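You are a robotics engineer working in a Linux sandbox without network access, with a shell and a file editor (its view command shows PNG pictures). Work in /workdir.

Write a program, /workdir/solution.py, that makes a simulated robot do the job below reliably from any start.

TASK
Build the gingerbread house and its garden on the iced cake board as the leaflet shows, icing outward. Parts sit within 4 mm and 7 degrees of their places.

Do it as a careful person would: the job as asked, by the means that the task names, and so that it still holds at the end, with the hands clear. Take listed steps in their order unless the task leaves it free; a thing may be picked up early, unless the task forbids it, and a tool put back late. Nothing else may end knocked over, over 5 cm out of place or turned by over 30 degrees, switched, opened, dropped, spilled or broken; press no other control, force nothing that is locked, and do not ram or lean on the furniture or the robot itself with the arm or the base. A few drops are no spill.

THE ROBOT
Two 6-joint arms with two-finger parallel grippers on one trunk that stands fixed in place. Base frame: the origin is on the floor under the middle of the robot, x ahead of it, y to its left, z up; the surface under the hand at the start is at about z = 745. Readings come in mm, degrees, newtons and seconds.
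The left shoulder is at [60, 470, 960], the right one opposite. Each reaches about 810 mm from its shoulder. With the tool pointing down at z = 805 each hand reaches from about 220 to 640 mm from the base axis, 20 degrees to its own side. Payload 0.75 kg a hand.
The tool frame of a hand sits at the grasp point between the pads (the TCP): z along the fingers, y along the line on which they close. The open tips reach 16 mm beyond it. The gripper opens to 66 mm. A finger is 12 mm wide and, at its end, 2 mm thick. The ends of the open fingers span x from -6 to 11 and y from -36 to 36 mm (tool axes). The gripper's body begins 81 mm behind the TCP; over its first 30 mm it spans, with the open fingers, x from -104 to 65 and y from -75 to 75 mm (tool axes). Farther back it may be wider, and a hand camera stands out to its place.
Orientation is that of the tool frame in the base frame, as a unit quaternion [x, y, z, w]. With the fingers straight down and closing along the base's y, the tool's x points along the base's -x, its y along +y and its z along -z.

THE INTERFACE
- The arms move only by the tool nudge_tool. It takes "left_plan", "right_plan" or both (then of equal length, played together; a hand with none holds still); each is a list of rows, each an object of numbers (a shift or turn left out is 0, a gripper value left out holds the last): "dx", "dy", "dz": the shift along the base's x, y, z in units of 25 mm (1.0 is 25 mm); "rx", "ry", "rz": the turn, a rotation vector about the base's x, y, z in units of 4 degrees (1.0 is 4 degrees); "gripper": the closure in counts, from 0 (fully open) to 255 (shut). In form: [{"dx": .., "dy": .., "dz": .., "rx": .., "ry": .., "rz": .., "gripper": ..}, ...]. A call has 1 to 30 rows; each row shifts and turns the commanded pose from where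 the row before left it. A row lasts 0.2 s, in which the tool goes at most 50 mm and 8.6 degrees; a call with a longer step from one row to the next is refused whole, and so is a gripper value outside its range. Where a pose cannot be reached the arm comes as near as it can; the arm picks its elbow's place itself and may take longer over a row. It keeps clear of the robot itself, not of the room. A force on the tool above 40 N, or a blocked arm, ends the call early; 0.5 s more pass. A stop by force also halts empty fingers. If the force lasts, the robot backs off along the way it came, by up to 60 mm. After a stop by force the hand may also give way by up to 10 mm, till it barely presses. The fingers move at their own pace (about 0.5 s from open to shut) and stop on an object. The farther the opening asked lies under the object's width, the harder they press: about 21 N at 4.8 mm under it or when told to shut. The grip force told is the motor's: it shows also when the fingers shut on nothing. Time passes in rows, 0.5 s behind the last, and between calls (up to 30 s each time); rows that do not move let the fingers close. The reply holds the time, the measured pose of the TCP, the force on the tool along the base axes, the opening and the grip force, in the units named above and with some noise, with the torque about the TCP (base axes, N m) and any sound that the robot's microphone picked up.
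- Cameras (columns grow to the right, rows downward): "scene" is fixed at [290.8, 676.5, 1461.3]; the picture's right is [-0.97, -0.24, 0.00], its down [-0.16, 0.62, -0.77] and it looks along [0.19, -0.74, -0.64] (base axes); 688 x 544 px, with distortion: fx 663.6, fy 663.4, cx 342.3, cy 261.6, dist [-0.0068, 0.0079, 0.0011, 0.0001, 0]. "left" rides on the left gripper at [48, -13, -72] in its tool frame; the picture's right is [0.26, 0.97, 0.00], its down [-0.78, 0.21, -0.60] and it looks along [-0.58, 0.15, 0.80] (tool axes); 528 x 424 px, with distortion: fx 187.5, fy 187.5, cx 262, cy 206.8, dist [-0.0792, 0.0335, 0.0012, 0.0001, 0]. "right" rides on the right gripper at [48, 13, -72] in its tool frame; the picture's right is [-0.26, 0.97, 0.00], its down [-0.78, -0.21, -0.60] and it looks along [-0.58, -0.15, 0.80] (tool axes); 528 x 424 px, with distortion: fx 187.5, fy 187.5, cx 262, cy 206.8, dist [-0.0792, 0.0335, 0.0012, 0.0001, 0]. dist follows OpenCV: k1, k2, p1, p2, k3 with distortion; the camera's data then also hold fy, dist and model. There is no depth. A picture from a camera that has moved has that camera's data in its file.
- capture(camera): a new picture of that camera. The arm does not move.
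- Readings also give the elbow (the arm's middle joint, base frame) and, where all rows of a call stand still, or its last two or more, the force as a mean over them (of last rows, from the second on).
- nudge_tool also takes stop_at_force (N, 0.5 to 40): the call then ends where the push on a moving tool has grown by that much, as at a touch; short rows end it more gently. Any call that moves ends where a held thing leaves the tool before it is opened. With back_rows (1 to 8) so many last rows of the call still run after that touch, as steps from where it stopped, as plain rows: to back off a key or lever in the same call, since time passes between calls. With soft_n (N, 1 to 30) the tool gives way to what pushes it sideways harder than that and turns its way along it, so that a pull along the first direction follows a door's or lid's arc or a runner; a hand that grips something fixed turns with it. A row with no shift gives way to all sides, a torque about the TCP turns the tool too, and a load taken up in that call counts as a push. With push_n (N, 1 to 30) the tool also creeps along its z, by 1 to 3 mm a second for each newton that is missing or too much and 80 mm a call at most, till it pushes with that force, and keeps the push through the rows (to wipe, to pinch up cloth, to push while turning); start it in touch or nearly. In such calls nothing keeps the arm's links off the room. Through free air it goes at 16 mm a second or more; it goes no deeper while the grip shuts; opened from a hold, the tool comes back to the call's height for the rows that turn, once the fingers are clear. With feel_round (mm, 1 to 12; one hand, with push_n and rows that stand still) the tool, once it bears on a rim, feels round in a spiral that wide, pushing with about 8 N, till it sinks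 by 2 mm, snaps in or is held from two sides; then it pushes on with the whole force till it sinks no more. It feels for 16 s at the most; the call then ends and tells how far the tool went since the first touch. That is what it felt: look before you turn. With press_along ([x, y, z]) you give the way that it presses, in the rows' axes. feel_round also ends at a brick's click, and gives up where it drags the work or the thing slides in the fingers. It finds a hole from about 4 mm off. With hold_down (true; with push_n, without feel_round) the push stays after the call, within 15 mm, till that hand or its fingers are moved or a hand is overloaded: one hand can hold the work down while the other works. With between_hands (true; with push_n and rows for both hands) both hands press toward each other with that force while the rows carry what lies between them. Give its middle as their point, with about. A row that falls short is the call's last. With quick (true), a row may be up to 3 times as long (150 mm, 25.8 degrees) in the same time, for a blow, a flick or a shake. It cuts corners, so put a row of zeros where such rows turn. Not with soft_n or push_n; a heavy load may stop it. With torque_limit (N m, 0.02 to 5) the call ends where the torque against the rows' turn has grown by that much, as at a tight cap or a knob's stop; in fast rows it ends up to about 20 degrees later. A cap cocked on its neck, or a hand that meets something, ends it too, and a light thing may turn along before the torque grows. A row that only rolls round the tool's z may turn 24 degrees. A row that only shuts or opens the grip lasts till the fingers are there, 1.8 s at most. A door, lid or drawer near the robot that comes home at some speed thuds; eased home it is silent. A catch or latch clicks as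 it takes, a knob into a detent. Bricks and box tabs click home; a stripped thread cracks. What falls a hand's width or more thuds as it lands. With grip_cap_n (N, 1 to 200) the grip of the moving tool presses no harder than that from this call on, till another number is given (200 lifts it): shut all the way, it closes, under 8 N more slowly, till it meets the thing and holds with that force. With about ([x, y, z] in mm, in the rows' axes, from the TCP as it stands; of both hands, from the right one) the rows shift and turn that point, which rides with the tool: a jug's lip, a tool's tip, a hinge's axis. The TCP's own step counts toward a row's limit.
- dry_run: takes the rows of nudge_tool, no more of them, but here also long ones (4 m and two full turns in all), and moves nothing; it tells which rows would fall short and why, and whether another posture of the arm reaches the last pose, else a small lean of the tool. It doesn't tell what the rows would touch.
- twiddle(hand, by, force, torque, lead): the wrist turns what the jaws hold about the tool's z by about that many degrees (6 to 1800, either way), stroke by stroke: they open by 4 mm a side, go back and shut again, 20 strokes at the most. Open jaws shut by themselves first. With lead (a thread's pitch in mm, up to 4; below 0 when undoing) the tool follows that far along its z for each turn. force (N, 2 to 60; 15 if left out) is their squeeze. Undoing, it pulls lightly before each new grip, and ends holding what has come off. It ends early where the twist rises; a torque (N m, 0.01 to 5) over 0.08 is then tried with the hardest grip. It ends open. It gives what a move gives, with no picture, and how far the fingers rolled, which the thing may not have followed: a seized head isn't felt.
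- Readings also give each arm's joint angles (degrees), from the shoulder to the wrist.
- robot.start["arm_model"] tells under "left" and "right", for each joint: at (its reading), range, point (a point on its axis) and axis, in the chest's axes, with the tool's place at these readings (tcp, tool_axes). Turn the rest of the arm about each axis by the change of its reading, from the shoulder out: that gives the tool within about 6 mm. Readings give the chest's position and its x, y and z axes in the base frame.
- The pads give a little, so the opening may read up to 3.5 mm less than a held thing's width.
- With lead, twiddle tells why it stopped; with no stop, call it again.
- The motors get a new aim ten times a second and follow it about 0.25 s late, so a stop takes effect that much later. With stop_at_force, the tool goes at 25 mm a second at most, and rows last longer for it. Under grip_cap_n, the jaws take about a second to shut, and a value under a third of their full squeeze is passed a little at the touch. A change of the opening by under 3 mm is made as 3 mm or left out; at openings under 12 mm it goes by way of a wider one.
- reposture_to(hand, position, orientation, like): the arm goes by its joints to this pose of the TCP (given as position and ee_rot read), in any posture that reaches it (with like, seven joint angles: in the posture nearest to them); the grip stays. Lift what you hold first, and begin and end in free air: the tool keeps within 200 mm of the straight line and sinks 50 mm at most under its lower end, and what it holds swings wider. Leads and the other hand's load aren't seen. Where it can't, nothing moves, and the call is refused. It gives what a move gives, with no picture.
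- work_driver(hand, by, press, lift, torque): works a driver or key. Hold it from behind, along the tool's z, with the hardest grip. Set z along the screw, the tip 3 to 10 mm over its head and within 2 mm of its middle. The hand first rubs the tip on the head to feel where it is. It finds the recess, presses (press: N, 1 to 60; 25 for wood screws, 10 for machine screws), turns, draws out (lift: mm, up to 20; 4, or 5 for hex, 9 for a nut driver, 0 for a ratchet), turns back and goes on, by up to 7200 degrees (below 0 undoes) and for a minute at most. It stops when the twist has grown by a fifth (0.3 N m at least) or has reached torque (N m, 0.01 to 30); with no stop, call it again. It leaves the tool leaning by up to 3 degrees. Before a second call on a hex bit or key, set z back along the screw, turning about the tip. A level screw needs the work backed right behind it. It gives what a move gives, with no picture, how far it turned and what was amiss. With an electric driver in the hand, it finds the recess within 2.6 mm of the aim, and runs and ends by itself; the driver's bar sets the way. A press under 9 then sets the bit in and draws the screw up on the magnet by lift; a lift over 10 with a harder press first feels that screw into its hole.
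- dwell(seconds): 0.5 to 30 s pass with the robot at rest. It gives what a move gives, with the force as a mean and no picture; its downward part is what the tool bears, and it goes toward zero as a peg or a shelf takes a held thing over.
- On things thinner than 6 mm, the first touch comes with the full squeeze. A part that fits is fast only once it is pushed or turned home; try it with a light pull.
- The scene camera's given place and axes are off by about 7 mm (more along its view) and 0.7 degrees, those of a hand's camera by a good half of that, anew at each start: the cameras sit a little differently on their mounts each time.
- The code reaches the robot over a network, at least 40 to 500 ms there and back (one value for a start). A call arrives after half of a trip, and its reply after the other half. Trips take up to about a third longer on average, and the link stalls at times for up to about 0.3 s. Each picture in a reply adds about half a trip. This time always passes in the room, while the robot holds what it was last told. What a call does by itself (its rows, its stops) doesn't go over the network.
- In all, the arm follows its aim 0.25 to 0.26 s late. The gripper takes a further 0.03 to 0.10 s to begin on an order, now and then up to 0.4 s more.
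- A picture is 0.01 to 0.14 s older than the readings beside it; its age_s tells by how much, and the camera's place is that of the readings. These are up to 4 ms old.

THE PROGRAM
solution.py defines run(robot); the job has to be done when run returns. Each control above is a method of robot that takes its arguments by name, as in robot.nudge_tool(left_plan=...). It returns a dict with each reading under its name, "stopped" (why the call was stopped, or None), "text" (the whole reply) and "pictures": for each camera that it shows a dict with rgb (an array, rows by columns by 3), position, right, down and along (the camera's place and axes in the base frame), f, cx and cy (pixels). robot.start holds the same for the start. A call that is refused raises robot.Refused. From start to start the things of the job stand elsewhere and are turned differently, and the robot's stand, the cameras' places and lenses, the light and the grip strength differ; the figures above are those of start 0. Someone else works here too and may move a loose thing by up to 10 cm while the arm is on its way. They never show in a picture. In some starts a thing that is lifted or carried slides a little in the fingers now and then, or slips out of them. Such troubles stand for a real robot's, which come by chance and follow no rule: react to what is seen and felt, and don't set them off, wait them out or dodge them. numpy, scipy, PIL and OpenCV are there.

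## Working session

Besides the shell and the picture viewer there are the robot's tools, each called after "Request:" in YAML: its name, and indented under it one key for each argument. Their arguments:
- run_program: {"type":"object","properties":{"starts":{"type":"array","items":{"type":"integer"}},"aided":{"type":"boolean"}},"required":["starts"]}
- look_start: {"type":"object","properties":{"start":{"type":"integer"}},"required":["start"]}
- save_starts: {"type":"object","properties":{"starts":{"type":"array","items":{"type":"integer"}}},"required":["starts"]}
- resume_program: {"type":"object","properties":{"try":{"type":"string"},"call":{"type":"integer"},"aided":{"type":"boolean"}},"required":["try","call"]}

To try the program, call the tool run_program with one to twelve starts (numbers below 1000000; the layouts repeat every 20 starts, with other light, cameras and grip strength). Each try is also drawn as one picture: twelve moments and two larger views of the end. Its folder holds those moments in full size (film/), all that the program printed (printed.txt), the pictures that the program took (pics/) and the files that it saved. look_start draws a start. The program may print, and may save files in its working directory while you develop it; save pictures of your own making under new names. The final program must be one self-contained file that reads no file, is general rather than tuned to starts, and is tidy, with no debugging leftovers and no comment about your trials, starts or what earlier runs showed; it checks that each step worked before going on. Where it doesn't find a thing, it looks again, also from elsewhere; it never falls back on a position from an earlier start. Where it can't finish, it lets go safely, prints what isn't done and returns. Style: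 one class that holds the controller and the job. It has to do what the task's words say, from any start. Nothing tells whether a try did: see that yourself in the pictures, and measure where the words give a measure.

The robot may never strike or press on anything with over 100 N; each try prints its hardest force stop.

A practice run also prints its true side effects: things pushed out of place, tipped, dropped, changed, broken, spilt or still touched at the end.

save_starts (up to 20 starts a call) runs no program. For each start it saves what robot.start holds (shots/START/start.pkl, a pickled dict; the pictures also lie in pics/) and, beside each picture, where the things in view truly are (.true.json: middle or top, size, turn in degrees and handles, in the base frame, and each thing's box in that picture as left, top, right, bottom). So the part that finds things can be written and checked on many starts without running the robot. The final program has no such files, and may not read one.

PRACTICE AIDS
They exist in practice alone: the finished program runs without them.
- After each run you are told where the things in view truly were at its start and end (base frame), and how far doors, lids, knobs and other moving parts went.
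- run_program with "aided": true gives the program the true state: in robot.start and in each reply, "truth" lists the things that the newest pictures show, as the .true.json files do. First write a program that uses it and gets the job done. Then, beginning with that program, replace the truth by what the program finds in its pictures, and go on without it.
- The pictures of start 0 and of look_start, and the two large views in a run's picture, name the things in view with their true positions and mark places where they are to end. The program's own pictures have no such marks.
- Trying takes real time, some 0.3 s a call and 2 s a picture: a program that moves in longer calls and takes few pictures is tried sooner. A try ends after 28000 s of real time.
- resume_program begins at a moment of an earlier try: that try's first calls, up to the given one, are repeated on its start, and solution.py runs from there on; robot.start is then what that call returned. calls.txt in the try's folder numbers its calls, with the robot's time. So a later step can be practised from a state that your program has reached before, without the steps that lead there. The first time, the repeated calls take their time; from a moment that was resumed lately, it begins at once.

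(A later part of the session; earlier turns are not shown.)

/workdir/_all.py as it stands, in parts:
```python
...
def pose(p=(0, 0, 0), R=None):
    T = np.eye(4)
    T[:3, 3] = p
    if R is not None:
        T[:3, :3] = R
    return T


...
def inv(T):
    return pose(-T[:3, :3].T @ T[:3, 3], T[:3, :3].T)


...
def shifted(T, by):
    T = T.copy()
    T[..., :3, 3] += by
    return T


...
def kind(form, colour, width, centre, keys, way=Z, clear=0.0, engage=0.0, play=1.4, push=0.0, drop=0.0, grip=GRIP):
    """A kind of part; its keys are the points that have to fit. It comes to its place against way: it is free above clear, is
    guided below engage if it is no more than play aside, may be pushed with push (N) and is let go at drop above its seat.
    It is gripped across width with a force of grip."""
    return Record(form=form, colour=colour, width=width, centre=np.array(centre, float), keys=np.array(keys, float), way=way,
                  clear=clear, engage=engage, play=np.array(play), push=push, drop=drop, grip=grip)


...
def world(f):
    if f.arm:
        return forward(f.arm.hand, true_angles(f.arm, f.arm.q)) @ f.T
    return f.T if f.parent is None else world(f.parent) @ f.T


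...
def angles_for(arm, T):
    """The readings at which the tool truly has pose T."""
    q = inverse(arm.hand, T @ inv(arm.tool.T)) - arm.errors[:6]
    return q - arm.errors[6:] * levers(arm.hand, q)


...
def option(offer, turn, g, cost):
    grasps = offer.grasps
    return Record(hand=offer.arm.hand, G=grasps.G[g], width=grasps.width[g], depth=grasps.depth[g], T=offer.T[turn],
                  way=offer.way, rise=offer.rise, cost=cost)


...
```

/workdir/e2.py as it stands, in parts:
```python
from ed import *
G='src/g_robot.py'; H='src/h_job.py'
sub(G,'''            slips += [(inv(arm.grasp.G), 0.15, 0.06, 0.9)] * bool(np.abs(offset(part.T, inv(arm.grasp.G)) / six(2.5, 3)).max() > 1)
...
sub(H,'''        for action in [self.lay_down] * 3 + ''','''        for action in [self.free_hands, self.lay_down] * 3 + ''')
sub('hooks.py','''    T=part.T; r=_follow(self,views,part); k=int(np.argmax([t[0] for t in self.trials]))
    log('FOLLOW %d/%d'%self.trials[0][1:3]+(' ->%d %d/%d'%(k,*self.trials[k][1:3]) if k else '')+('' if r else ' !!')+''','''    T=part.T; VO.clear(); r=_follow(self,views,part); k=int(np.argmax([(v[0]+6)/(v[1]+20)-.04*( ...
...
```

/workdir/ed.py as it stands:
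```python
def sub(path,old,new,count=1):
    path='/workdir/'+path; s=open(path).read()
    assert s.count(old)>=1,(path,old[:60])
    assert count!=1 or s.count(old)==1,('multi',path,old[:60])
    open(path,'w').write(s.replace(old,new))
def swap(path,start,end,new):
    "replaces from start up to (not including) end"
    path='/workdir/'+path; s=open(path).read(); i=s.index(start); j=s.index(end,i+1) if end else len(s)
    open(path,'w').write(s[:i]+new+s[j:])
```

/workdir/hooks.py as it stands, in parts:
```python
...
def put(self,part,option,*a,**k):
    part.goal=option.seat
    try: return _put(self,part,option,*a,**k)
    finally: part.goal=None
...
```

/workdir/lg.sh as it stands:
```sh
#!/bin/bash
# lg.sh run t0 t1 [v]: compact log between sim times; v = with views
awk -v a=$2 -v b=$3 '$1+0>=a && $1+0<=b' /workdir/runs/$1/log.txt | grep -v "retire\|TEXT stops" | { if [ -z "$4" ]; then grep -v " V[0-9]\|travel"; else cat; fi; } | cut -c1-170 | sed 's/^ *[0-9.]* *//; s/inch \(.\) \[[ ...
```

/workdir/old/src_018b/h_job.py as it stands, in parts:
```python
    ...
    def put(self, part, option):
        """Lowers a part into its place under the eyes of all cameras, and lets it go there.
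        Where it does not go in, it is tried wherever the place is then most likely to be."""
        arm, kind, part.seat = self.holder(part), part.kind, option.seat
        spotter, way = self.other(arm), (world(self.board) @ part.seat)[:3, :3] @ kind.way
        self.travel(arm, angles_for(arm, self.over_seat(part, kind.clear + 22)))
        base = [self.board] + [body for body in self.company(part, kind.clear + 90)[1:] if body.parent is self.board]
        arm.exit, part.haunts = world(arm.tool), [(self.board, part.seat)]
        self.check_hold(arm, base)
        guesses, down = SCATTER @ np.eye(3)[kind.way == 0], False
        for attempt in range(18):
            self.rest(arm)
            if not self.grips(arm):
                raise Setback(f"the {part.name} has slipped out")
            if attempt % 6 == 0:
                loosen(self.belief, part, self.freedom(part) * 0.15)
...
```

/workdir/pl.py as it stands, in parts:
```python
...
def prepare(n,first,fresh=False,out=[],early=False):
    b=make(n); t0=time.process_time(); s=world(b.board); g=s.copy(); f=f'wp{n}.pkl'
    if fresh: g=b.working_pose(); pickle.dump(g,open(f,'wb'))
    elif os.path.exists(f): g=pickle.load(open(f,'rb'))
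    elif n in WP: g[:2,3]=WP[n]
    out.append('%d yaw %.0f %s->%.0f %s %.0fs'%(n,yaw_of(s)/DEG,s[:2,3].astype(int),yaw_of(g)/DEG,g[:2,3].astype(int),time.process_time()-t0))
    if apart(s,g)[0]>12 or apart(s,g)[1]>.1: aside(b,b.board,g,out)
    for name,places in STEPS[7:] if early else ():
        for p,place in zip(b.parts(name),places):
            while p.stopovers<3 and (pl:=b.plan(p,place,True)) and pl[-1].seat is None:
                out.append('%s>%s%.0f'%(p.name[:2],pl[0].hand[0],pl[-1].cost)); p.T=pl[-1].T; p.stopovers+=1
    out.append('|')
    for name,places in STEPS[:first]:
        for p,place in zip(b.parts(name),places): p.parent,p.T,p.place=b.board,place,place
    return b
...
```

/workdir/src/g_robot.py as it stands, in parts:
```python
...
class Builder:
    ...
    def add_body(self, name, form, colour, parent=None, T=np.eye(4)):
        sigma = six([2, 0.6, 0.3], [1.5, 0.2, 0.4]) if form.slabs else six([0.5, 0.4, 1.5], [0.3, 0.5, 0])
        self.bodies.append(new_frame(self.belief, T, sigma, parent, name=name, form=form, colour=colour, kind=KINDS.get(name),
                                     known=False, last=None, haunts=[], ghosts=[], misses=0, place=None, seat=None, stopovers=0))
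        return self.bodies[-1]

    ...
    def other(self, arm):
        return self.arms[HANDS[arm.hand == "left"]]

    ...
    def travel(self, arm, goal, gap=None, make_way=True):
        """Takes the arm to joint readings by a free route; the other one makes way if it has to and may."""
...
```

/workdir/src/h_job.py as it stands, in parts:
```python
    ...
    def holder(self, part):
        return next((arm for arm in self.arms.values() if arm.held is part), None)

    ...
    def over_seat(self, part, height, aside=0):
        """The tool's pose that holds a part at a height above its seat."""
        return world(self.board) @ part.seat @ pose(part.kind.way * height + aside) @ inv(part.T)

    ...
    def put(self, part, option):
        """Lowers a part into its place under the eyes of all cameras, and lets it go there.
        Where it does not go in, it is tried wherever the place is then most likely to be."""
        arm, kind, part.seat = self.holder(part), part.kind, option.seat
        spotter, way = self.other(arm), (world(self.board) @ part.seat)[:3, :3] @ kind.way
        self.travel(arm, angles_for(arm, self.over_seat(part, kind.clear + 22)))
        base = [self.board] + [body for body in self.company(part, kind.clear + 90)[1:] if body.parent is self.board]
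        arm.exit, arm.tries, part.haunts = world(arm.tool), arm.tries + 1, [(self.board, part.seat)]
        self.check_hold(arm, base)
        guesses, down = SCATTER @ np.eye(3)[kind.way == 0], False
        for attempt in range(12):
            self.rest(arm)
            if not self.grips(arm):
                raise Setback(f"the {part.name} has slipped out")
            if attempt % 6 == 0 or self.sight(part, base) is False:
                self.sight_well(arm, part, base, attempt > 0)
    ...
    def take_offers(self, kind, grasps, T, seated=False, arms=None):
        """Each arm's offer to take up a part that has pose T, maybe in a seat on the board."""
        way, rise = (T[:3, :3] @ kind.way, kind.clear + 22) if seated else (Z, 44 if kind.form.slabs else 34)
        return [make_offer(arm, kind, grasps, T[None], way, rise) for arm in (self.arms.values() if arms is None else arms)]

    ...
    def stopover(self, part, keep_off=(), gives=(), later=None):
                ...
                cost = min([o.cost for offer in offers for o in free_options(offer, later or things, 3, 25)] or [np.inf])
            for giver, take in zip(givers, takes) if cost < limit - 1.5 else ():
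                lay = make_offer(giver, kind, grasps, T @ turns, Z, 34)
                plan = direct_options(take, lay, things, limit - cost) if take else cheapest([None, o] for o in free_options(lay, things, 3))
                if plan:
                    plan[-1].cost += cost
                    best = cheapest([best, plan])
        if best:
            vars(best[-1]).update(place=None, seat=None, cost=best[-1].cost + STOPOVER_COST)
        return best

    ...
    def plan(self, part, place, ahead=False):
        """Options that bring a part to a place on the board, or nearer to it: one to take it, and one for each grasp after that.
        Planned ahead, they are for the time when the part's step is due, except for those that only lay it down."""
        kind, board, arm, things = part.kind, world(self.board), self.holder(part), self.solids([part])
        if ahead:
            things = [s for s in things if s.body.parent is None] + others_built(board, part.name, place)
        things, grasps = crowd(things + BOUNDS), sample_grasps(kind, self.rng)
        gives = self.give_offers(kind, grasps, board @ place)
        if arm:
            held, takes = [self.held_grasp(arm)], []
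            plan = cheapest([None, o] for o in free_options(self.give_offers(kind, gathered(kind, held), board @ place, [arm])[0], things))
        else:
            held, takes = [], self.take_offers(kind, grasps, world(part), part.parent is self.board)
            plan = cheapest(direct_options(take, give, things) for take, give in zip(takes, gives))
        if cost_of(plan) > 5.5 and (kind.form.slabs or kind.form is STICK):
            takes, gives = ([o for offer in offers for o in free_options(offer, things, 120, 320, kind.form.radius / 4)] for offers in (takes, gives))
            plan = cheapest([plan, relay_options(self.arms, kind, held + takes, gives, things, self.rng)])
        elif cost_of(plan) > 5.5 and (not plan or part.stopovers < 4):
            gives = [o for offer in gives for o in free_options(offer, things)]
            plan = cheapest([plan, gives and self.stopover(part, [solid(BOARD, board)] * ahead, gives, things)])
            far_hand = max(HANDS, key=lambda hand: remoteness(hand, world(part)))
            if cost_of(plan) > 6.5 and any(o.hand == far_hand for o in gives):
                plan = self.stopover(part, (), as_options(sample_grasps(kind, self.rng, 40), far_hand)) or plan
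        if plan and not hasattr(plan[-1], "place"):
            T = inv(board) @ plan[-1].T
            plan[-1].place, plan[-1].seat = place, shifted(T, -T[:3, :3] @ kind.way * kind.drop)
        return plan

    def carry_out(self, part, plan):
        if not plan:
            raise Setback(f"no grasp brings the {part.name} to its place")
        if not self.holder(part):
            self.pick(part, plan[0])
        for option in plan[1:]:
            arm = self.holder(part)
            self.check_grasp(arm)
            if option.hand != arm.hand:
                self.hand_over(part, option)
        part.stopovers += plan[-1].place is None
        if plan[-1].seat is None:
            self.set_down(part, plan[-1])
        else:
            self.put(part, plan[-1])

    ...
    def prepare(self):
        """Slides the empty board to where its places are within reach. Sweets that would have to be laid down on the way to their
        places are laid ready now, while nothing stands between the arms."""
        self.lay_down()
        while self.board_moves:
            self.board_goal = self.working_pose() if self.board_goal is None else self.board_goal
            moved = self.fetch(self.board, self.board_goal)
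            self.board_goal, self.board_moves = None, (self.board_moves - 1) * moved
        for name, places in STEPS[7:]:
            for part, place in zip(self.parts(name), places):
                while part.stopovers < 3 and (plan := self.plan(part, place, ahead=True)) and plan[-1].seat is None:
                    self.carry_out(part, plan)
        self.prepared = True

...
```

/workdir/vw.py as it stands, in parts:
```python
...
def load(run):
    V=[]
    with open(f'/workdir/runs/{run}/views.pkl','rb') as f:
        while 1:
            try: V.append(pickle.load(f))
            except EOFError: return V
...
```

```bash
cd /workdir && python - <<'E'
import pickle,glob,numpy as np
for d in sorted(glob.glob('runs/019_start*')):
    f=open(d+'/views.pkl','rb'); L=[]
    while True:
        try: v=pickle.load(f); L.append((v['call'],v['truth'],v['arms']))
        except EOFError: break
    tr=[]
    for c,t,a in L:
        for x in t or []:
            if x['name']=='lollipop' and 779<=x['centre'][2]<=781:
                held=any(np.linalg.norm(T[:3,3]-x['centre'])<45 and g<24 for T,g,_ in a.values())
                k=next((k for k in tr if np.linalg.norm(np.array(k[0])-x['centre'])<20),None)
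                if k is None: k=[x['centre'],[]]; tr.append(k)
                s=('H' if held else '')+str(x.get('tilt',0))
                if not k[1] or k[1][-1][1]!=s: k[1].append((c,s))
    print(d[-2:],' | '.join(' '.join('%d:%s'%e for e in k[1]) for k in tr))
E
```

```text
22 1015:H2 1026:3 1082:4 1182:5 | 1082:H4 1093:6
26 990:H2 1003:0 | 1052:H6 1066:5 1113:6
43 888:H1 899:0 | 945:H2 956:0
44 881:H1 891:1 928:0 | 939:H2 949:5 1035:6
45 1129:H2 1142:0 | 1188:H1 1198:0
47 863:H4 874:6 | 911:H5 922:5 1007:6 1129:H4 1140:3
49 917:H1 928:4 976:5 1123:6 | 976:H1 987:4 1030:H4 1039:4
52 932:H1 944:4 992:5 1052:6 | 992:H1 1002:1 1052:0
53 964:H2 975:0 | 1014:H0 1025:3
55 1031:H0 1041:5 1142:6 1217:H6 1229:H4 1239:0 | 1084:H2 1096:4
57 
58 966:H4 978:6 | 1019:H3 1030:5 1171:6
```

```bash
cd /workdir && python - <<'E'
from ed import *
p='src/h_job.py'
sub(p,"return world(self.board) @ part.seat @ pose(part.kind.way * height + aside) @ inv(part.T)","return world(self.board) @ part.seat @ pose(part.kind.way * height + aside) @ part.turn @ inv(part.T)")
sub(p,"""        arm, kind, part.seat = self.holder(part), part.kind, option.seat
        spotter, way = self.other(arm), (world(self.board) @ part.seat)[:3, :3] @ kind.way
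        self.travel(arm, angles_for(arm, self.over_seat(part, kind.clear + 22)))
""","""        arm, kind, part.seat, part.turn = self.holder(part), part.kind, option.place, option.turn
        spotter, way = self.other(arm), (world(self.board) @ part.seat)[:3, :3] @ kind.way
        arm.tries += 1
        self.travel(arm, angles_for(arm, self.over_seat(part, kind.clear + 22)))
""")
sub(p,"arm.exit, arm.tries, part.haunts = world(arm.tool), arm.tries + 1, [(self.board, part.seat)]","arm.exit, part.haunts = world(arm.tool), [(self.board, part.seat)]")
sub(p,"""        way, rise = (T[:3, :3] @ kind.way, kind.clear + 22) if seated else (Z, 44 if kind.form.slabs else 34)
""","""        way = T[:3, :3] @ kind.way if seated and kind.form.slabs else Z
        rise = kind.clear + 22 if seated else 44 if kind.form.slabs else 34
""")
sub(p,"update(place=None, seat=None, cost","update(place=None, cost")
sub(p,"""            T = inv(board) @ plan[-1].T
            plan[-1].place, plan[-1].seat = place, shifted(T, -T[:3, :3] @ kind.way * kind.drop)
""","""            plan[-1].place, plan[-1].turn = place, inv(board @ place @ pose(kind.way * kind.drop)) @ plan[-1].T
""")
sub(p,"        if plan[-1].seat is None:","        if plan[-1].place is None:")
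sub(p,"and plan[-1].seat is None:","and plan[-1].place is None:")
sub('hooks.py',"part.goal=option.seat","part.goal=option.place")
sub('pl.py',"pl[-1].seat is None","pl[-1].place is None")
sub('src/g_robot.py',"place=None, seat=None, stopovers=0","place=None, seat=None, turn=None, stopovers=0")
E
./lg.sh 019_start26 1215 1345 | cut -c1-420; echo; ./lg.sh 019_start22 1590 1715 | cut -c1-420
```

```text
FOLLOW 4/7 ->5 14/22 ?? moved 0.8 0.1deg
#890 watch left
FOLLOW 14/58 ->7 49/53 moved 5.0 15.0deg
S h 29.5 top 29.5 (7.0 -10.8) ang 12.9 doubt 0.9 ERR [-0.7 -3.1 0.5]
SETBACK0 the lollipop has slid in the fingers
PRINT Setback: the lollipop has slid in the fingers.
gr 1.2 n1 [-0.8 -0.5 -0.5] 0.2deg; 
#898 plan lollipop [40. -48. 41.]
PLAN held r@[-2. -1. 3.] tilt 37 depth 16 cost 0.2 
#898 put lollipop right
FOLLOW 6/10 ?? moved 0.3 0.2deg
#901 watch left
FOLLOW 33/61 ->10 35/55 !! moved 0.2 0.3deg
S h 33.2 top 33.2 (1.6 -0.7) ang 0.3 doubt 1.5 ERR [-0.5 -3.2 -1. ]
#904 watch left
FOLLOW 15/35 ->7 23/38 !! moved 0.0 0.0deg
S h 34.4 top 34.4 (1.5 -1.0) ang 0.5 doubt 1.9 ERR [-0.7 -3.4 -0.8]
#911 watch left
FOLLOW 13/20 ->4 14/17 ?? moved 1.9 15.0deg
S h 37.4 top 37.4 (-5.0 8.2) ang 12.3 doubt 2.0 ERR [-3.7 -0.2 1.5]
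SETBACK1 the lollipop is not seen in the fingers
PRINT Setback: the lollipop is not seen in the fingers.
gr 1.8 n1 [-1.1 -0.3 -0.3] 0.4deg; 
PLAN held r@[-1. 0. 2.] tilt 42 depth 16 cost 2.8 stopover at [589. -176.6 756. ]
SETBACK2 the lollipop has slid in the fingers
PRINT Setback: the lollipop has slid in the fingers.
PLAN held r@[-1. 0. 2.] tilt 49 depth 16 cost 2.5 stopover at [370.2 -207.2 769.5]
#918 set_down lollipop right
FOLLOW 21/38 !! moved 0.3 0.5deg
gr 31.2 n4 [-0.5 -0. 0.8] 0.5deg; ir [-0.6 1.1 4.3]; 
gap r 31.0 -> 30.7 grip 0.1
gr 32.0 n4 [-1.1 -0. -0. ] 0.2deg; 
#941 overlook 
#945 overlook 

FOLLOW 33/61 !! moved 0.5 0.3deg
#964 watch left
FOLLOW 81/116 ->3 97/118 !! moved 1.3 0.8deg
S h 35.0 top 35.0 (0.1 -3.2) ang 1.3 doubt 0.9 ERR [-2.6 -1. -0.2]
#969 watch left
FOLLOW 65/114 ->3 78/115 !! moved 1.1 0.8deg
S h 35.6 top 35.6 (1.3 -2.4) ang 1.7 doubt 0.8 ERR [-1.4 0.7 -0.6]
#973 watch left
FOLLOW 94/121 ->3 111/128 !! moved 0.1 0.9deg
S h 36.3 top 36.3 (1.9 -3.0) ang 2.7 doubt 0.8 ERR [-1.4 0.4 -0.9]
SETBACK0 the lollipop is not seen in the fingers
PRINT Setback: the lollipop is not seen in the fingers.
gr 4.5 n2 [-0.2 0.6 0.3] 0.2deg; 
#980 plan lollipop [-40. -48. 41.]
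PLAN held r@[-1. -2. 4.] tilt 64 depth 16 cost 0.5 
#980 put lollipop right
FOLLOW 21/47 ->3 29/45 moved 3.0 7.9deg
#983 watch left
FOLLOW 78/133 ->4 89/124 !! moved 3.1 9.0deg
S h 34.8 top 34.8 (-0.7 0.5) ang 1.4 doubt 0.9 ERR [-1.7 0.2 0.6]
#988 watch left
FOLLOW 82/121 ->4 90/116 moved 0.2 3.7deg
S h 35.5 top 35.5 (2.3 -0.4) ang 3.6 doubt 0.6 ERR [-0.5 -0.1 0.3]
gr 21.5 n4 [0. -0.6 -0.4] 0.6deg; gr 0.7 n1 [0.1 -0.5 -1.3] 0.5deg; h10.9 (1.1 -1.0); h10.8 (1.5 -1.8); 
FOLLOW 73/99 moved 0.2 0.7deg
S h 12.1 top 12.1 (1.8 -2.8) ang 0.8 doubt 0.5 ERR [0.1 0. 0.9]
h18.8 (2.6 -3.2); gr 3.6 n2 [-0.4 0.1 0.4] 0.3deg; h12.5 (0.2 -0.0); h9.4 (0.0 -0.3); h5.6 (-0.4 -1.2); h1.5 (0.2 -1.0); h-0.5 (0.0 -0.7); h-0.5 (0.0 -1.3); 
FOLLOW 53/80 ->1 62/80 moved 0.3 1.4deg
S h 0.6 top 0.6 (-0.1 -0.5) ang 0.9 doubt 0.7 ERR [0.1 0.1 0.4]
gr 1.7 n1 [-0. -0.4 0.3] 0.3deg; 
gap r 31.0 -> 30.4 grip 0.1
gr 32.0 n4 [-0. 0.4 0.3] 0.4deg; 
FOLLOW 144/174 moved 2.4 2.0deg
S h 0.7 top 0.7 (-0.1 -0.4) ang 2.1 doubt 0.7 ERR [0.2 0.6 0.5]
#1026 plan lollipop [40. -48. 41.]
PLAN r@[-0. -0. -0.] tilt 18 depth 16 r@[-0. -0. -0.] tilt 62 depth 16 cost 0.5 
#1026 pick lollipop right
SETBACK1 the lollipop is not where it was
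PRINT Setback: the lollipop is not where it was.
```

```bash
cd /workdir && awk '$1>1590 && $1<1660' runs/019_start22/log.txt | grep -E " V[0-9]+|FOLLOW" | cut -c1-60 | awk '{printf "%s %s %s; ", $2,$3,$4} /FOLLOW/{print ""}'; grep -n "def stem_share" -A10 src/d_fit.py; sed -n 1,60p vw.py
```

```text
V242 r board; V243 s board; FOLLOW 33/61 !!; 
V244 l board; V245 r board; V246 s board; FOLLOW 81/116 ->3; 
V247 l board; V248 r board; V249 s board; FOLLOW 65/114 ->3; 
V250 l board; V251 r board; V252 s board; FOLLOW 94/121 ->3; 
V253 r board; V254 s board; FOLLOW 21/47 ->3; 
V255 l board; V256 r board; V257 s board; FOLLOW 78/133 ->4; 
V258 l board; V259 r board; V260 s board; FOLLOW 82/121 ->4; 
164:def stem_share(groups, least):
165-    """The share of a lollipop's stem that was found, where at least so many of its points should show."""
166-    good = np.concatenate([edges.good[edges.colours == "white"] for edges in groups] + [[]])
167-    return good.sum() / max(len(good), least), len(good)
168-
169-
170-def votes(groups, own):
171-    """The votes for a part's pose, and all votes. Each view has a limited say on each colour: a small one if it is from the
172-    camera on the part's own hand, which sees it edge-on, and a large one on a lollipop's stem."""
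173-    total = np.zeros(2)
174-    for edges in groups:
"usage: vw.py run idx... -> v/o.png with belief overlays"
from dev import *
FORMS={'board':BOARD,'leaflet':LEAFLET,**{n:f for n,(f,_) in HOLDERS.items()},**{n:k.form for n,k in KINDS.items()}}
def load(run):
    V=[]
    with open(f'/workdir/runs/{run}/views.pkl','rb') as f:
        while 1:
            try: V.append(pickle.load(f))
            except EOFError: return V
def toview(d):
    rgb=cv2.imdecode(d['jpg'],1).astype('float32'); return Record(rgb=rgb,tones=tone(cv2.GaussianBlur(rgb,(0,0),.7)),maps={},K=d['K'],dist=d['dist'],T=d['T'],cam=d['cam'])
def scene_of(d):
    b=new_belief(); B=[new_frame(b,T,six(0,0),name=n,form=FORMS[n],colour=KINDS[n].colour if n in KINDS else 'icing' if n=='board' else 'wood') for n,T in d['bodies']]
    S=[solid(x.form,x.T,x.colour,x) for x in B]
    for h,(T,gap,q) in d['arms'].items(): S+=hand_solids(h,T,gap)+arm_solids(h,q)
    return B,S
def overlay(d,focus=None,size=130,s=3):
    v=toview(d); B,S=scene_of(d); im=cv2.resize(v.rgb[...,::-1].astype('uint8'),None,fx=s,fy=s,interpolation=cv2.INTER_CUBIC)
    for b in B:
        if b.name=='leaflet': continue
        e=visible_edges(v,b,S)
        if len(e.uv)<3: continue
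        measure_edges(v,e,2.5); good=(e.merit>.2)&(np.abs(misses(v,e)[0])<1.3)
        for u,g in zip(e.uv,good): cv2.circle(im,tuple(map(int,(u+.5)*s)),1,(255,255,0) if g else (255,0,255),-1)
    if focus:
        c=[b for b in B if b.name.startswith(focus.rstrip('12'))][-1 if focus[-1]=='2' else 0]; u=project(v,apply(c.T,c.form.middle))[0]
        x,y=[int(np.clip(u[k]-size,0,v.rgb.shape[1-k]-2*size)*s) for k in(0,1)]; im=im[y:y+2*size*s,x:x+2*size*s]
    return im
if __name__=='__main__':
    ims=[]; cache={}; run=None; focus=None; size=100; cols=3
    for a in sys.argv[1:]:
        if '_start' in a: run=a; V=load(a)
        elif a[0]=='@': focus=a[1:] or None
        elif a[0]=='s': size=int(a[1:])
        elif a[0]=='c': cols=int(a[1:])
        else: im=overlay(V[int(a)],focus,size); im=cv2.resize(im,None,fx=1500/cols/im.shape[1],fy=1500/cols/im.shape[1],interpolation=cv2.INTER_AREA); cv2.putText(im,a,(5,20),0,.6,(0,255,255),2); ims.append(im)
    mont(ims,'/workdir/v/o.png',cols)
```

```bash
cd /workdir && python vw.py 019_start22 @lollipop s45 c4 244 245 246 247 250 251 255 258
```

```text
(no output)
```

View /workdir/v/o.png

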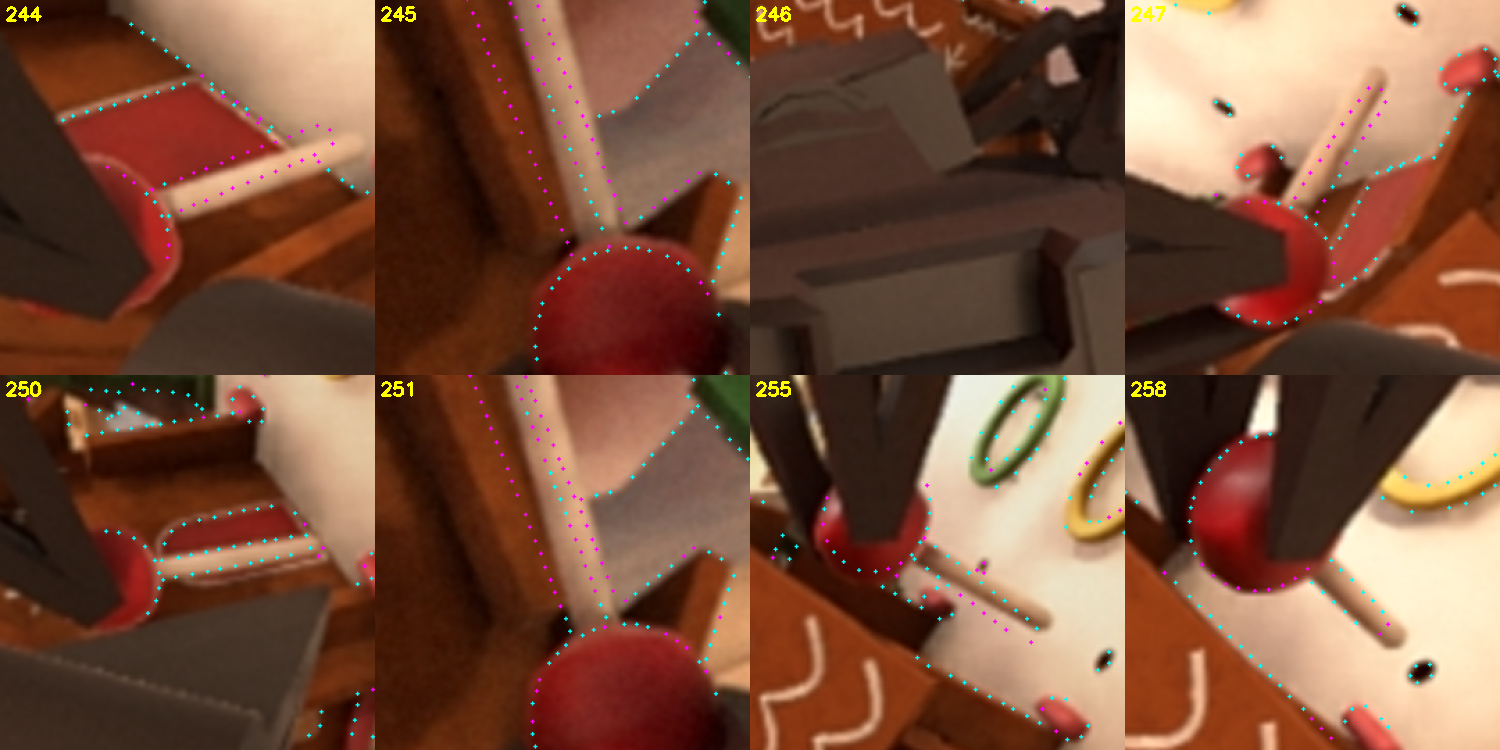

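```bash
cd /workdir && sed -n 1,168p src/d_fit.py; sed -n 256,289p src/g_robot.py
```

```text
# ---------------------------------------------------------------- fitting shapes to pictures
# A body is a frame with a shape. The scene lists all that may hide it: records of a shape, its pose and its colour.

def tone(rgb):
    """Redness, blueness and brightness, as logarithms."""
    log = np.log(rgb + 10)
    return np.stack([log[..., 0] - log[..., 1], log[..., 2] - log[..., 1], log.mean(-1)], -1)


def unlike(tones, colour):
    """How many deviations the tones lie from a colour."""
    if colour == "stripes":
        return np.minimum(unlike(tones, "red"), unlike(tones, "white"))
    knots, bright = COLOURS[colour].T, tones[..., 2]
    red, red_spread, blue, blue_spread = (np.interp(bright, knots[0], values).astype(np.float32) for values in knots[1:])
    beyond = np.maximum(np.maximum(knots[0, 0] - bright, bright - knots[0, -1]) + 0.1, 0)
    return np.sqrt(((tones[..., 0] - red) / red_spread) ** 2 + ((tones[..., 1] - blue) / blue_spread) ** 2 + (beyond / 0.14) ** 2)


def likeness(view, colour, blur=0):
    """A map of how well each pixel has the colour, from 0 to 1."""
    if (colour, blur) not in view.maps:
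        view.maps[colour, blur] = (cv2.GaussianBlur(likeness(view, colour), (0, 0), blur) if blur
                                   else np.clip((3.8 - unlike(view.tones, colour)) / 1.6, 0, 1).astype(np.float32))
    return view.maps[colour, blur]


def first_hit(view, scene, d):
    """Depth and index of the thing that each ray from the camera meets first."""
    depths = np.full((len(scene) + 1, len(d)), 1e9)
    for row, thing in zip(depths, scene):
        row[:] = cast(thing.form, apply(inv(thing.T), view.T[:3, 3]), d @ thing.T[:3, :3])
    return depths.min(0), depths.argmin(0)


def visible_edges(view, body, scene, spacing=3.5):
    """Points on the body's outline that the view should show against another colour."""
    T = world(body)
    eye = apply(inv(T), view.T[:3, 3])
    rows, colours = outline(body.form, eye)
    length = np.linalg.norm(rows[:, 1] - rows[:, 0], axis=1)
    points, which, share = dotted(rows[:, 0], rows[:, 1], 0.8)
    along = unit(rows[:, 1] - rows[:, 0])[which]
    uv = project(view, apply(T, points))
    tangent = project(view, apply(T, points + along * 0.1)) - uv
    scale = np.linalg.norm(tangent, axis=1) * 10
    run = np.cumsum(np.where(inside(view, uv, 4), scale * (length / np.bincount(which))[which], 0))
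    corner = np.minimum(share, 1 - share) * length[which] * scale
    keep = np.flatnonzero((np.diff(run // spacing, prepend=0) > 0) & ((corner > 1.2) | (length[which] < 6)))
    points, uv, which, along = points[keep], uv[keep], which[keep], along[keep]
    out = np.cross(along, points - eye)
    out = unit(out * np.sign(np.sum(out * rows[which, 2], 1))[:, None])
    normal = unit(tangent[keep])[:, ::-1] * [1, -1]
    normal *= np.sign(np.sum(normal * (project(view, apply(T, points + out * 0.1)) - uv), 1))[:, None]
    colours, reach = colours[which], np.linalg.norm(points - eye, axis=1)
    keep = cast(body.form, eye, unit(points + out * 0.15 - eye)) > reach - 2.5
    others = [thing for thing in scene if thing.body is not body]
    if others and keep.any():
        depth, hit = first_hit(view, others, rays(view, np.concatenate([uv + 3 * normal, uv - 2.5 * normal])))
        behind = np.array([thing.colour for thing in others] + [""])[hit[:len(uv)]]
        keep &= (depth[:len(uv)] > reach - 3) & (depth[len(uv):] > reach - 3)
        keep &= (behind != colours) | (depth[:len(uv)] < reach + 1) & (colours != body.colour)
    return Record(view=view, body=body, points=points[keep], uv=uv[keep], normal=normal[keep], colours=colours[keep], segment=which[keep],
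                  bias=np.hypot(0.3, 0.25 * view.K[0, 0] / reach[keep]))


def measure_edges(view, edges, reach):
    """Looks along each outline point's normal for the step out of its colour."""
    steps = np.arange(-2 * reach - 4, 2 * reach + 5) / 2
    path = edges.uv[:, None] + steps[:, None] * edges.normal[:, None]
    aside = edges.normal[:, None, ::-1] * [0.8, -0.8]
    profile = (lookup(view.rgb, path + aside) + lookup(view.rgb, path - aside)) / 2
    tones = tone(profile)
    slope = np.linalg.norm(profile[:, 2:] - profile[:, :-2], axis=2)
    off = np.zeros(tones.shape[:2], np.float32)
    for colour in np.unique(edges.colours):
        off[edges.colours == colour] = unlike(tones[edges.colours == colour], colour)
    inner, outer = off[:, 1:-7], off[:, 7:-1]
    contrast = np.linalg.norm((tones[:, 7:-1] - tones[:, 1:-7]) * np.float32([2, 2, 1]), axis=2)
    before, peak, after = slope[:, 2:-4], slope[:, 3:-3], slope[:, 4:-2]
    parted = np.clip((outer - inner + 0.3) / 1.2, 0.4 * np.isin(edges.colours, ("white", "stripes"))[:, None], 1)
    merit = (np.clip((4.6 - inner) / 1.5, 0, 1) * parted * np.clip((contrast - 0.07) / 0.2, 0, 1)
             * (peak >= before) * (peak > after) * inside(view, path[:, 4:-4]))
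    strength = np.sqrt(peak / np.maximum((peak * (merit > 0)).max(1, keepdims=True), 1e-6))
    best = np.argmax(merit * strength * np.exp(-np.square(steps[4:-4] / reach)), 1)
    rows = np.arange(len(best))
    b, p, a = before[rows, best], peak[rows, best], after[rows, best]
    shift = steps[4:-4][best] + 0.25 * (a - b) / np.maximum(2 * p - a - b, 1e-6)
    edges.merit, edges.dark = merit[rows, best], tones[:, len(steps) // 2 + np.array([-3, 3]), 2].max(1) < 3.55
    edges.found = edges.uv + np.where(edges.merit > 0, shift, 0)[:, None] * edges.normal
    return edges


def misses(view, edges):
    """How far each found edge lies from the outline (pixels), and how the outline moves as the body is nudged."""
    p = edges.points
    uv = np.split(project(view, apply(world(edges.body), np.concatenate([p, p + X * 0.05, p + Y * 0.05, p + Z * 0.05]))), 4)
    gradient = np.stack([np.sum((moved - uv[0]) * edges.normal, 1) * 20 for moved in uv[1:]], 1)
    return np.sum((edges.found - uv[0]) * edges.normal, 1), np.c_[gradient, np.cross(p, gradient)]


def edge_equations(view, edges, tolerance):
    """Robust normal equations for the body's nudge; its edges may be seen a little too far out or in, each and all together."""
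    miss, J = misses(view, edges)
    J = lifted(J, 1)
    weight = edges.merit / ((0.8 * tolerance) ** 2 + np.bincount(edges.segment, edges.merit)[edges.segment] * edges.bias ** 2)
    weight /= (1 + (miss / tolerance) ** 2) ** 2
    H, g = J.T @ (J * weight[:, None]), J.T @ (miss * weight)
    share = H[:6, 6] / (H[6, 6] + 1 / 0.2 ** 2)
    return H[:6, :6] - np.outer(share, H[6, :6]), g[:6] - share * g[6]


def edge_groups(views, bodies, scene, spacing):
    """The edges of each body in each view, from where the cameras are believed to be."""
    for view in views:
        view.T = world(view.frame)
    return [edges for view in views for body in bodies if len((edges := visible_edges(view, body, scene, spacing)).uv) > 2]


def group_sensitivity(belief, groups):
    return np.concatenate([relative_sensitivity(belief, edges.body, edges.view.frame) for edges in groups])


def fit(belief, views, bodies, scene, reaches=(8, 4, 2.5), blurs=()):
    """Corrects the belief so that the bodies' outlines lie on the views' edges; gives the edges of each body in each view."""
    total = search(belief, edge_groups(views, bodies, scene(), 9), blurs) if blurs else np.zeros(len(belief.P))
    for reach in reaches:
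        groups = [measure_edges(edges.view, edges, reach) for edges in edge_groups(views, bodies, scene(), 3.5 if reach < 5 else 5)]
        if not groups:
            return []
        J = group_sensitivity(belief, groups)
        PJ = belief.P @ J.T
        S = J @ PJ + np.diag(np.tile(six(0.12, 0.08) ** 2, len(groups)))
        for share in (0.8, 0.5, 0.35, 0.3):
            H, g = zip(*[edge_equations(edges.view, edges, max(reach * share, 0.8)) for edges in groups])
            H = block_diag(*H)
            gain = np.linalg.solve((H @ S + np.eye(len(S))).T, PJ.T).T
            step = gain @ (np.concatenate(g) + H @ J @ total) - total
            shift_belief(belief, step)
            total += step
            for view in views:
                view.T = world(view.frame)
    belief.P = belief.P - gain @ H @ PJ.T
    belief.P = (belief.P + belief.P.T) / 2
    for edges in groups:
        edges.good = (edges.merit > 0.2) & (np.abs(misses(edges.view, edges)[0]) < 1.3)
    return groups


def careful_fit(belief, views, bodies, scene):
    """A fit that seeks as far round as the doubt asks for."""
    spread = max(doubt(belief, body, view.frame, body.form.box) * view.K[0, 0]
                 / apart(world(body) @ pose(body.form.middle), world(view.frame))[0] for view in views for body in bodies)
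    blurs = [blur for blur in (10, 7, 5, 3.5, 2.5, 1.5) if blur < spread] if spread > 4 else ()
    return fit(belief, views, bodies, scene, (8, 4, 2.5) if spread > 1.5 else (4, 2.5), blurs)


def support(groups, body=None):
    """How many outline points were found where the fit has them, and how many were looked for outside deep shadow."""
    good = np.concatenate([edges.good[edges.good | ~edges.dark] for edges in groups if body is None or edges.body is body] + [[]])
    return int(good.sum()), len(good)


def stem_share(groups, least):
    """The share of a lollipop's stem that was found, where at least so many of its points should show."""
    good = np.concatenate([edges.good[edges.colours == "white"] for edges in groups] + [[]])
    return good.sum() / max(len(good), least), len(good)

    def freedom(self, body):
        """The nudges by which a thing may have shifted unseen: in the fingers, on what bears it, or not at all in its place."""
        upright = np.abs(world(body)[2, :3]) > 0.9
        if self.holder(body):
            return (adjoint(inv(body.T) @ pose(PINCH)) * six([10, 0.3, 10], [1, 6, 1])).T
        return six(np.where(upright, 0.5, 6), np.where(upright, 4, 0.3)) * (body.place is None)

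    def examine(self, view, bodies):
        """Fits bodies to a view. One whose outline is not found is sought farther round; failing that, it keeps its pose.
        Tells for each whether it was found, or None if it is out of sight."""
        verdicts, bodies, astray = {}, list(bodies), None
        for body in bodies:
            loosen(self.belief, body, self.freedom(body) * 0.04 * (body.parent is None))
        while bodies:
            kept = snapshot(self.belief)
            wide = [id(body) in (astray or ()) for body in bodies]
            for body in itertools.compress(bodies, wide):
                loosen(self.belief, body, self.freedom(body))
            groups, spare = careful_fit(self.belief, [view], bodies, self.scene), []
            for body, widely in zip(bodies, wide):
                good, sought = body.sighting = support(groups, body)
                spare.append(good / sought - (0.65 if widely else 0.5) if sought >= 10 else -1 * widely)
                verdicts[id(body)] = None if sought < 10 and not widely else bool(spare[-1] >= 0)
            if min(spare) >= 0:
                break
            restore(self.belief, kept)
            if astray is None:
                astray = [id(body) for body, left in zip(bodies, spare) if left < 0 and self.freedom(body).any()]
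                if astray:
                    continue
            del bodies[int(np.argmin(spare))]
        view.T = world(view.frame)
        return list(verdicts.values())
```

```bash
cd /workdir && cat cases.py fo.py fall.sh fa.py fl.py; ls cs | head -3; ls cs | wc -l; df -h /workdir | tail -1; du -sh runs
```

```text
"extracts all follow() calls of runs into /workdir/cs/RUN.pkl"
from vw import *
import re
os.makedirs('cs',exist_ok=True)
def true_centre(d,name,T,board):
    t=d['truth'] or []; c=apply(T,FORMS[name].middle)
    key={'door gable':'gable','window gable':'gable'}.get(name,name.split()[-1] if 'gumdrop' in name else name.split()[0][:4])
    P=[(np.linalg.norm(apply(board,x['centre'])-c),k) for k,x in enumerate(t) if key in x['name'] and 'rack' not in x['name']]
    if not P or min(P)[0]>45: return None
    x=t[min(P)[1]]; return apply(board,x['centre']),x['tilt'],x['name']
for run in sys.argv[1:]:
    V=load(run); C=[]; vs=[]; name=None; off=None
    for l in open(f'runs/{run}/log.txt'):
        m=re.match(r'\s*([\d.]+)\s+V(\d+) (\w)',l)
        if m:
            vs.append(int(m[2])); d=V[vs[-1]]; B=[x for x in d['truth'] or [] if x['name']=='iced cake board']; Tb=[T for n,T in d['bodies'] if n=='board']
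            if B and Tb and 'board' in l: off=Tb[0]@inv(flat(*B[0]['centre'][:2],B[0]['yaw']*DEG,758.7))
            last=l; continue
        m=re.search(r'#\d+ (pick|put|hand_over|set_down) (.*) (left|right)',l)
        if m: name=m[2]; step=m[1]
        if 'FOLLOW' in l:
            vs=vs[-3:]
            if len(vs)==3 and len({V[i]['cam'] for i in vs})<3: vs=vs[1:]
            d=V[vs[-1]]
            cand=[(box_distance(FORMS[name].box,apply(inv(T)@a[0],PINCH))+max(a[1]-KINDS[name].width-3,0)*3,k,h) for k,(n,T) in enumerate(d['bodies']) if n==name for h,a in d['arms'].items()]
            gapd,k,h=min(cand); held=h if d['arms'][h][1]<KINDS[name].width+3 and gapd<12 else None
            if not held: k=min((np.linalg.norm(T[:2,3]-a[0][:2,3])+(a[1]>KINDS[name].width+11)*100+1000*(np.linalg.norm(T[:2,3]-[T for n,T in d['bodies'] if n=='board'][0][:2,3])>130),k) for k,(n,T) in enumerate(d['bodies']) if n==name for a in d['arms'].values())[1]
            tr=None
            for i in vs[::-1]: tr=tr or (true_centre(V[i],name,d['bodies'][k][1],off) if off is not None else None)
            C.append(dict(t=float(l.split()[0]),vs=vs,name=name,k=k,held=held,step=step,log=l.split('FOLLOW')[1].strip(),truth=tr,board='board' in last))
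        last=l if not m else ''; vs=[]
    pickle.dump(C,open(f'cs/{run}.pkl','wb')); print(run,len(C),sum(c['truth'] is not None for c in C),sum(c['held'] is None for c in C))
"replays follow() cases: fo.py TAG filter-expression [runs]"
from vw import *
import time
VO=[]
import dev
_votes=dev.votes
def _v(*a): r=_votes(*a); VO.append(r); return r
dev.votes=_v
def setup(c,V):
    d=V[c['vs'][-1]]; b=Builder.__new__(Builder); b.belief=new_belief(); b.arms={}; b.bodies=[]; b.rng=np.random.default_rng(0)
    for h,(T,gap,q) in d['arms'].items(): b.arms[h]=Record(hand=h,tool=new_frame(b.belief,T,six(.25,.08)),held=None,gap=gap,solids=hand_solids(h,T,gap)+arm_solids(h,q))
    for k,(n,T) in enumerate(d['bodies']):
        par=b.arms[c['held']].tool if k==c['k'] and c['held'] else None
        b.bodies.append(new_frame(b.belief,inv(par.T)@T if par else T,six(1.1,1.6) if k==c['k'] else six(0,0),par,name=n,form=FORMS[n],known=True,kind=KINDS.get(n),place=None,colour=KINDS[n].colour if n in KINDS else 'icing' if n=='board' else 'white' if n=='leaflet' else 'wood'))
    part=b.bodies[c['k']]
    if c['held']: b.arms[c['held']].held=part; b.arms[c['held']].taken=part.T; b.arms[c['held']].camera=None
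    views=[]
    for i in c['vs']:
        v=toview(V[i]); tool=b.arms[v.cam].tool if v.cam!='scene' else None
        own=v.cam==c['held']
        v.frame=new_frame(b.belief,inv(V[i]['arms'][v.cam][0])@v.T if own else v.T,six(.15,.08) if own else six(.4,.1) if c['step']=='put' else six(.8,.2),tool if own else None); views.append(v)
        if own: b.arms[c['held']].camera=v.frame
    b.scene=lambda: [solid(x.form,world(x),x.colour,x) for x in b.bodies]+[s for a in b.arms.values() for s in a.solids]
    return b,part,views
def err(c,part):
    if c['truth'] is None: return None
    T=world(part); return T[:3,:3].T@(apply(T,part.form.middle)-c['truth'][0])
def cases(expr,runs=None):
    for run in runs or sorted(f[:-4] for f in os.listdir('/workdir/cs')):
        V=None
        for n,c in enumerate(pickle.load(open(f'/workdir/cs/{run}.pkl','rb'))):
            g,s=map(int,c['log'].split()[0].split('/')); c.update(run=run,n=n,ratio=g/max(s,1),jump='->' in c['log'],lost='!!' in c['log'],moved=float(c['log'].split('moved')[1].split()[0]),start=int(run[9:]))
            if eval(expr,dict(c)):
                V=V or load(run); yield c,V
if __name__=='__main__':
    R={}
    for c,V in cases(sys.argv[2],sys.argv[3:]):
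        b,part,views=setup(c,V); T=world(part); e0=err(c,part); t=time.process_time(); VO.clear(); r=b.follow(views,part); M=inv(T)@world(part)
        R[c['run'],c['n']]=dict(c,found=r,e0=e0,e=err(c,part),M=M,cpu=time.process_time()-t,trials=[(0,*VO[0]),(1,*max(VO,key=lambda v:(v[0]+6)/(v[1]+20)))],shift=np.abs(apply(M,part.kind.keys)-part.kind.keys).max())
    pickle.dump(R,open(f'/tmp/fo_{sys.argv[1]}.pkl','wb')); print(len(R),'cases, cpu %.0f'%sum(r['cpu'] for r in R.values()))
#!/bin/bash
# fall.sh TAG expr : all cases on two cores
(OMP_NUM_THREADS=1 python fo.py $1_x "start in (20,21,22,24,26) and ($2)" & OMP_NUM_THREADS=1 python fo.py $1_y "start not in (20,21,22,24,26) and ($2)"; wait)
python - <<P
import pickle
R={**pickle.load(open('/tmp/fo_$1_x.pkl','rb')),**pickle.load(open('/tmp/fo_$1_y.pkl','rb'))}; pickle.dump(R,open('/tmp/fo_$1.pkl','wb'))
P
"fa.py A [B] [v]: summary of follow replays"
import pickle,sys,numpy as np
np.set_printoptions(precision=1,suppress=True)
tags=[a for a in sys.argv[1:] if a!='v']; S=[pickle.load(open(f'/tmp/fo_{t}.pkl','rb')) for t in tags]; K=[k for k in S[-1] if k in S[0]]
n=np.linalg.norm
def grp(r): return 'gum' if 'gum' in r['name'] else 'gable' if 'gable' in r['name'] else r['name']
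def line(r): return '%s e%.1f mv%.1f %s'%('F' if r['found'] else '!' if r['found'] is False else '?',n(r['e']) if r['e'] is not None else -1,r['shift'],'%d/%d'%tuple(r['trials'][0][1:3])+'>%d:%d/%d'%((k:=int(np.argmax([t[0] for t in r['trials']]))),*r['trials'][k][1:3]))
for g in sorted({grp(S[0][k]) for k in K}):
    s='%-11s'%g
    for R in S:
        A=[R[k] for k in K if grp(R[k])==g and R[k]['e'] is not None and R[k]['step']=='put']; e=np.array([n(r['e']) for r in A]); e0=np.array([n(r['e0']) for r in A]); f=np.array([r['found'] is not False for r in A])
        if len(A): s+=' | n%d med %.2f p90 %.1f found&>5: %d spoilt %d lost&<4: %d lost %d cpu %.2f'%(len(A),np.median(e),np.percentile(e,90),(f&(e>5)).sum(),((e>e0+2.5)&(e>4)).sum(),(~f&(e<4)).sum(),(~f).sum(),np.mean([r['cpu'] for r in A]))
    print(s)
if 'v' in sys.argv:
    for k in K:
        a,b=S[0][k],S[-1][k]
        if a['found']!=b['found'] or n(a['M'][:3,3]-b['M'][:3,3])>3 or abs(a['shift']-b['shift'])>4: print(k[0][9:],a['vs'][0],a['name'][:8],a['step'][:4],a['held'] and 'H','e0 %.1f'%(n(a['e0']) if a['e0'] is not None else -1),line(a),' => ',line(b))
"fl.py TAG expr: list cases"
import pickle,sys,numpy as np
n=np.linalg.norm; R=pickle.load(open(f'/tmp/fo_{sys.argv[1]}.pkl','rb')); last=None
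for k in sorted(R):
    r=R[k]; E=n(r['e']) if r['e'] is not None else -1; E0=n(r['e0']) if r['e0'] is not None else -1
    if eval(sys.argv[2],dict(r,E=E,E0=E0)):
        j=int(np.argmax([t[0] for t in r['trials']]))
        print(('\n%s:'%k[0][9:] if last!=k[0] else ''),'%d%s%s %.0f>%.0f %d/%d%s;'%(r['vs'][0],'' if r['name']in sys.argv[2] else r['name'][:3],'' if r['held'] else 'f',E0,E,*r['trials'][0][1:3],('>%d/%d'%r['trials'][j][1:3] if j else '')+('' if r['found'] else '!')),end=''); last=k[0]
print()
018_start20.pkl
018_start21.pkl
018_start22.pkl
12
/dev/vda        252G   15G   67G  19% /
13G	runs
```

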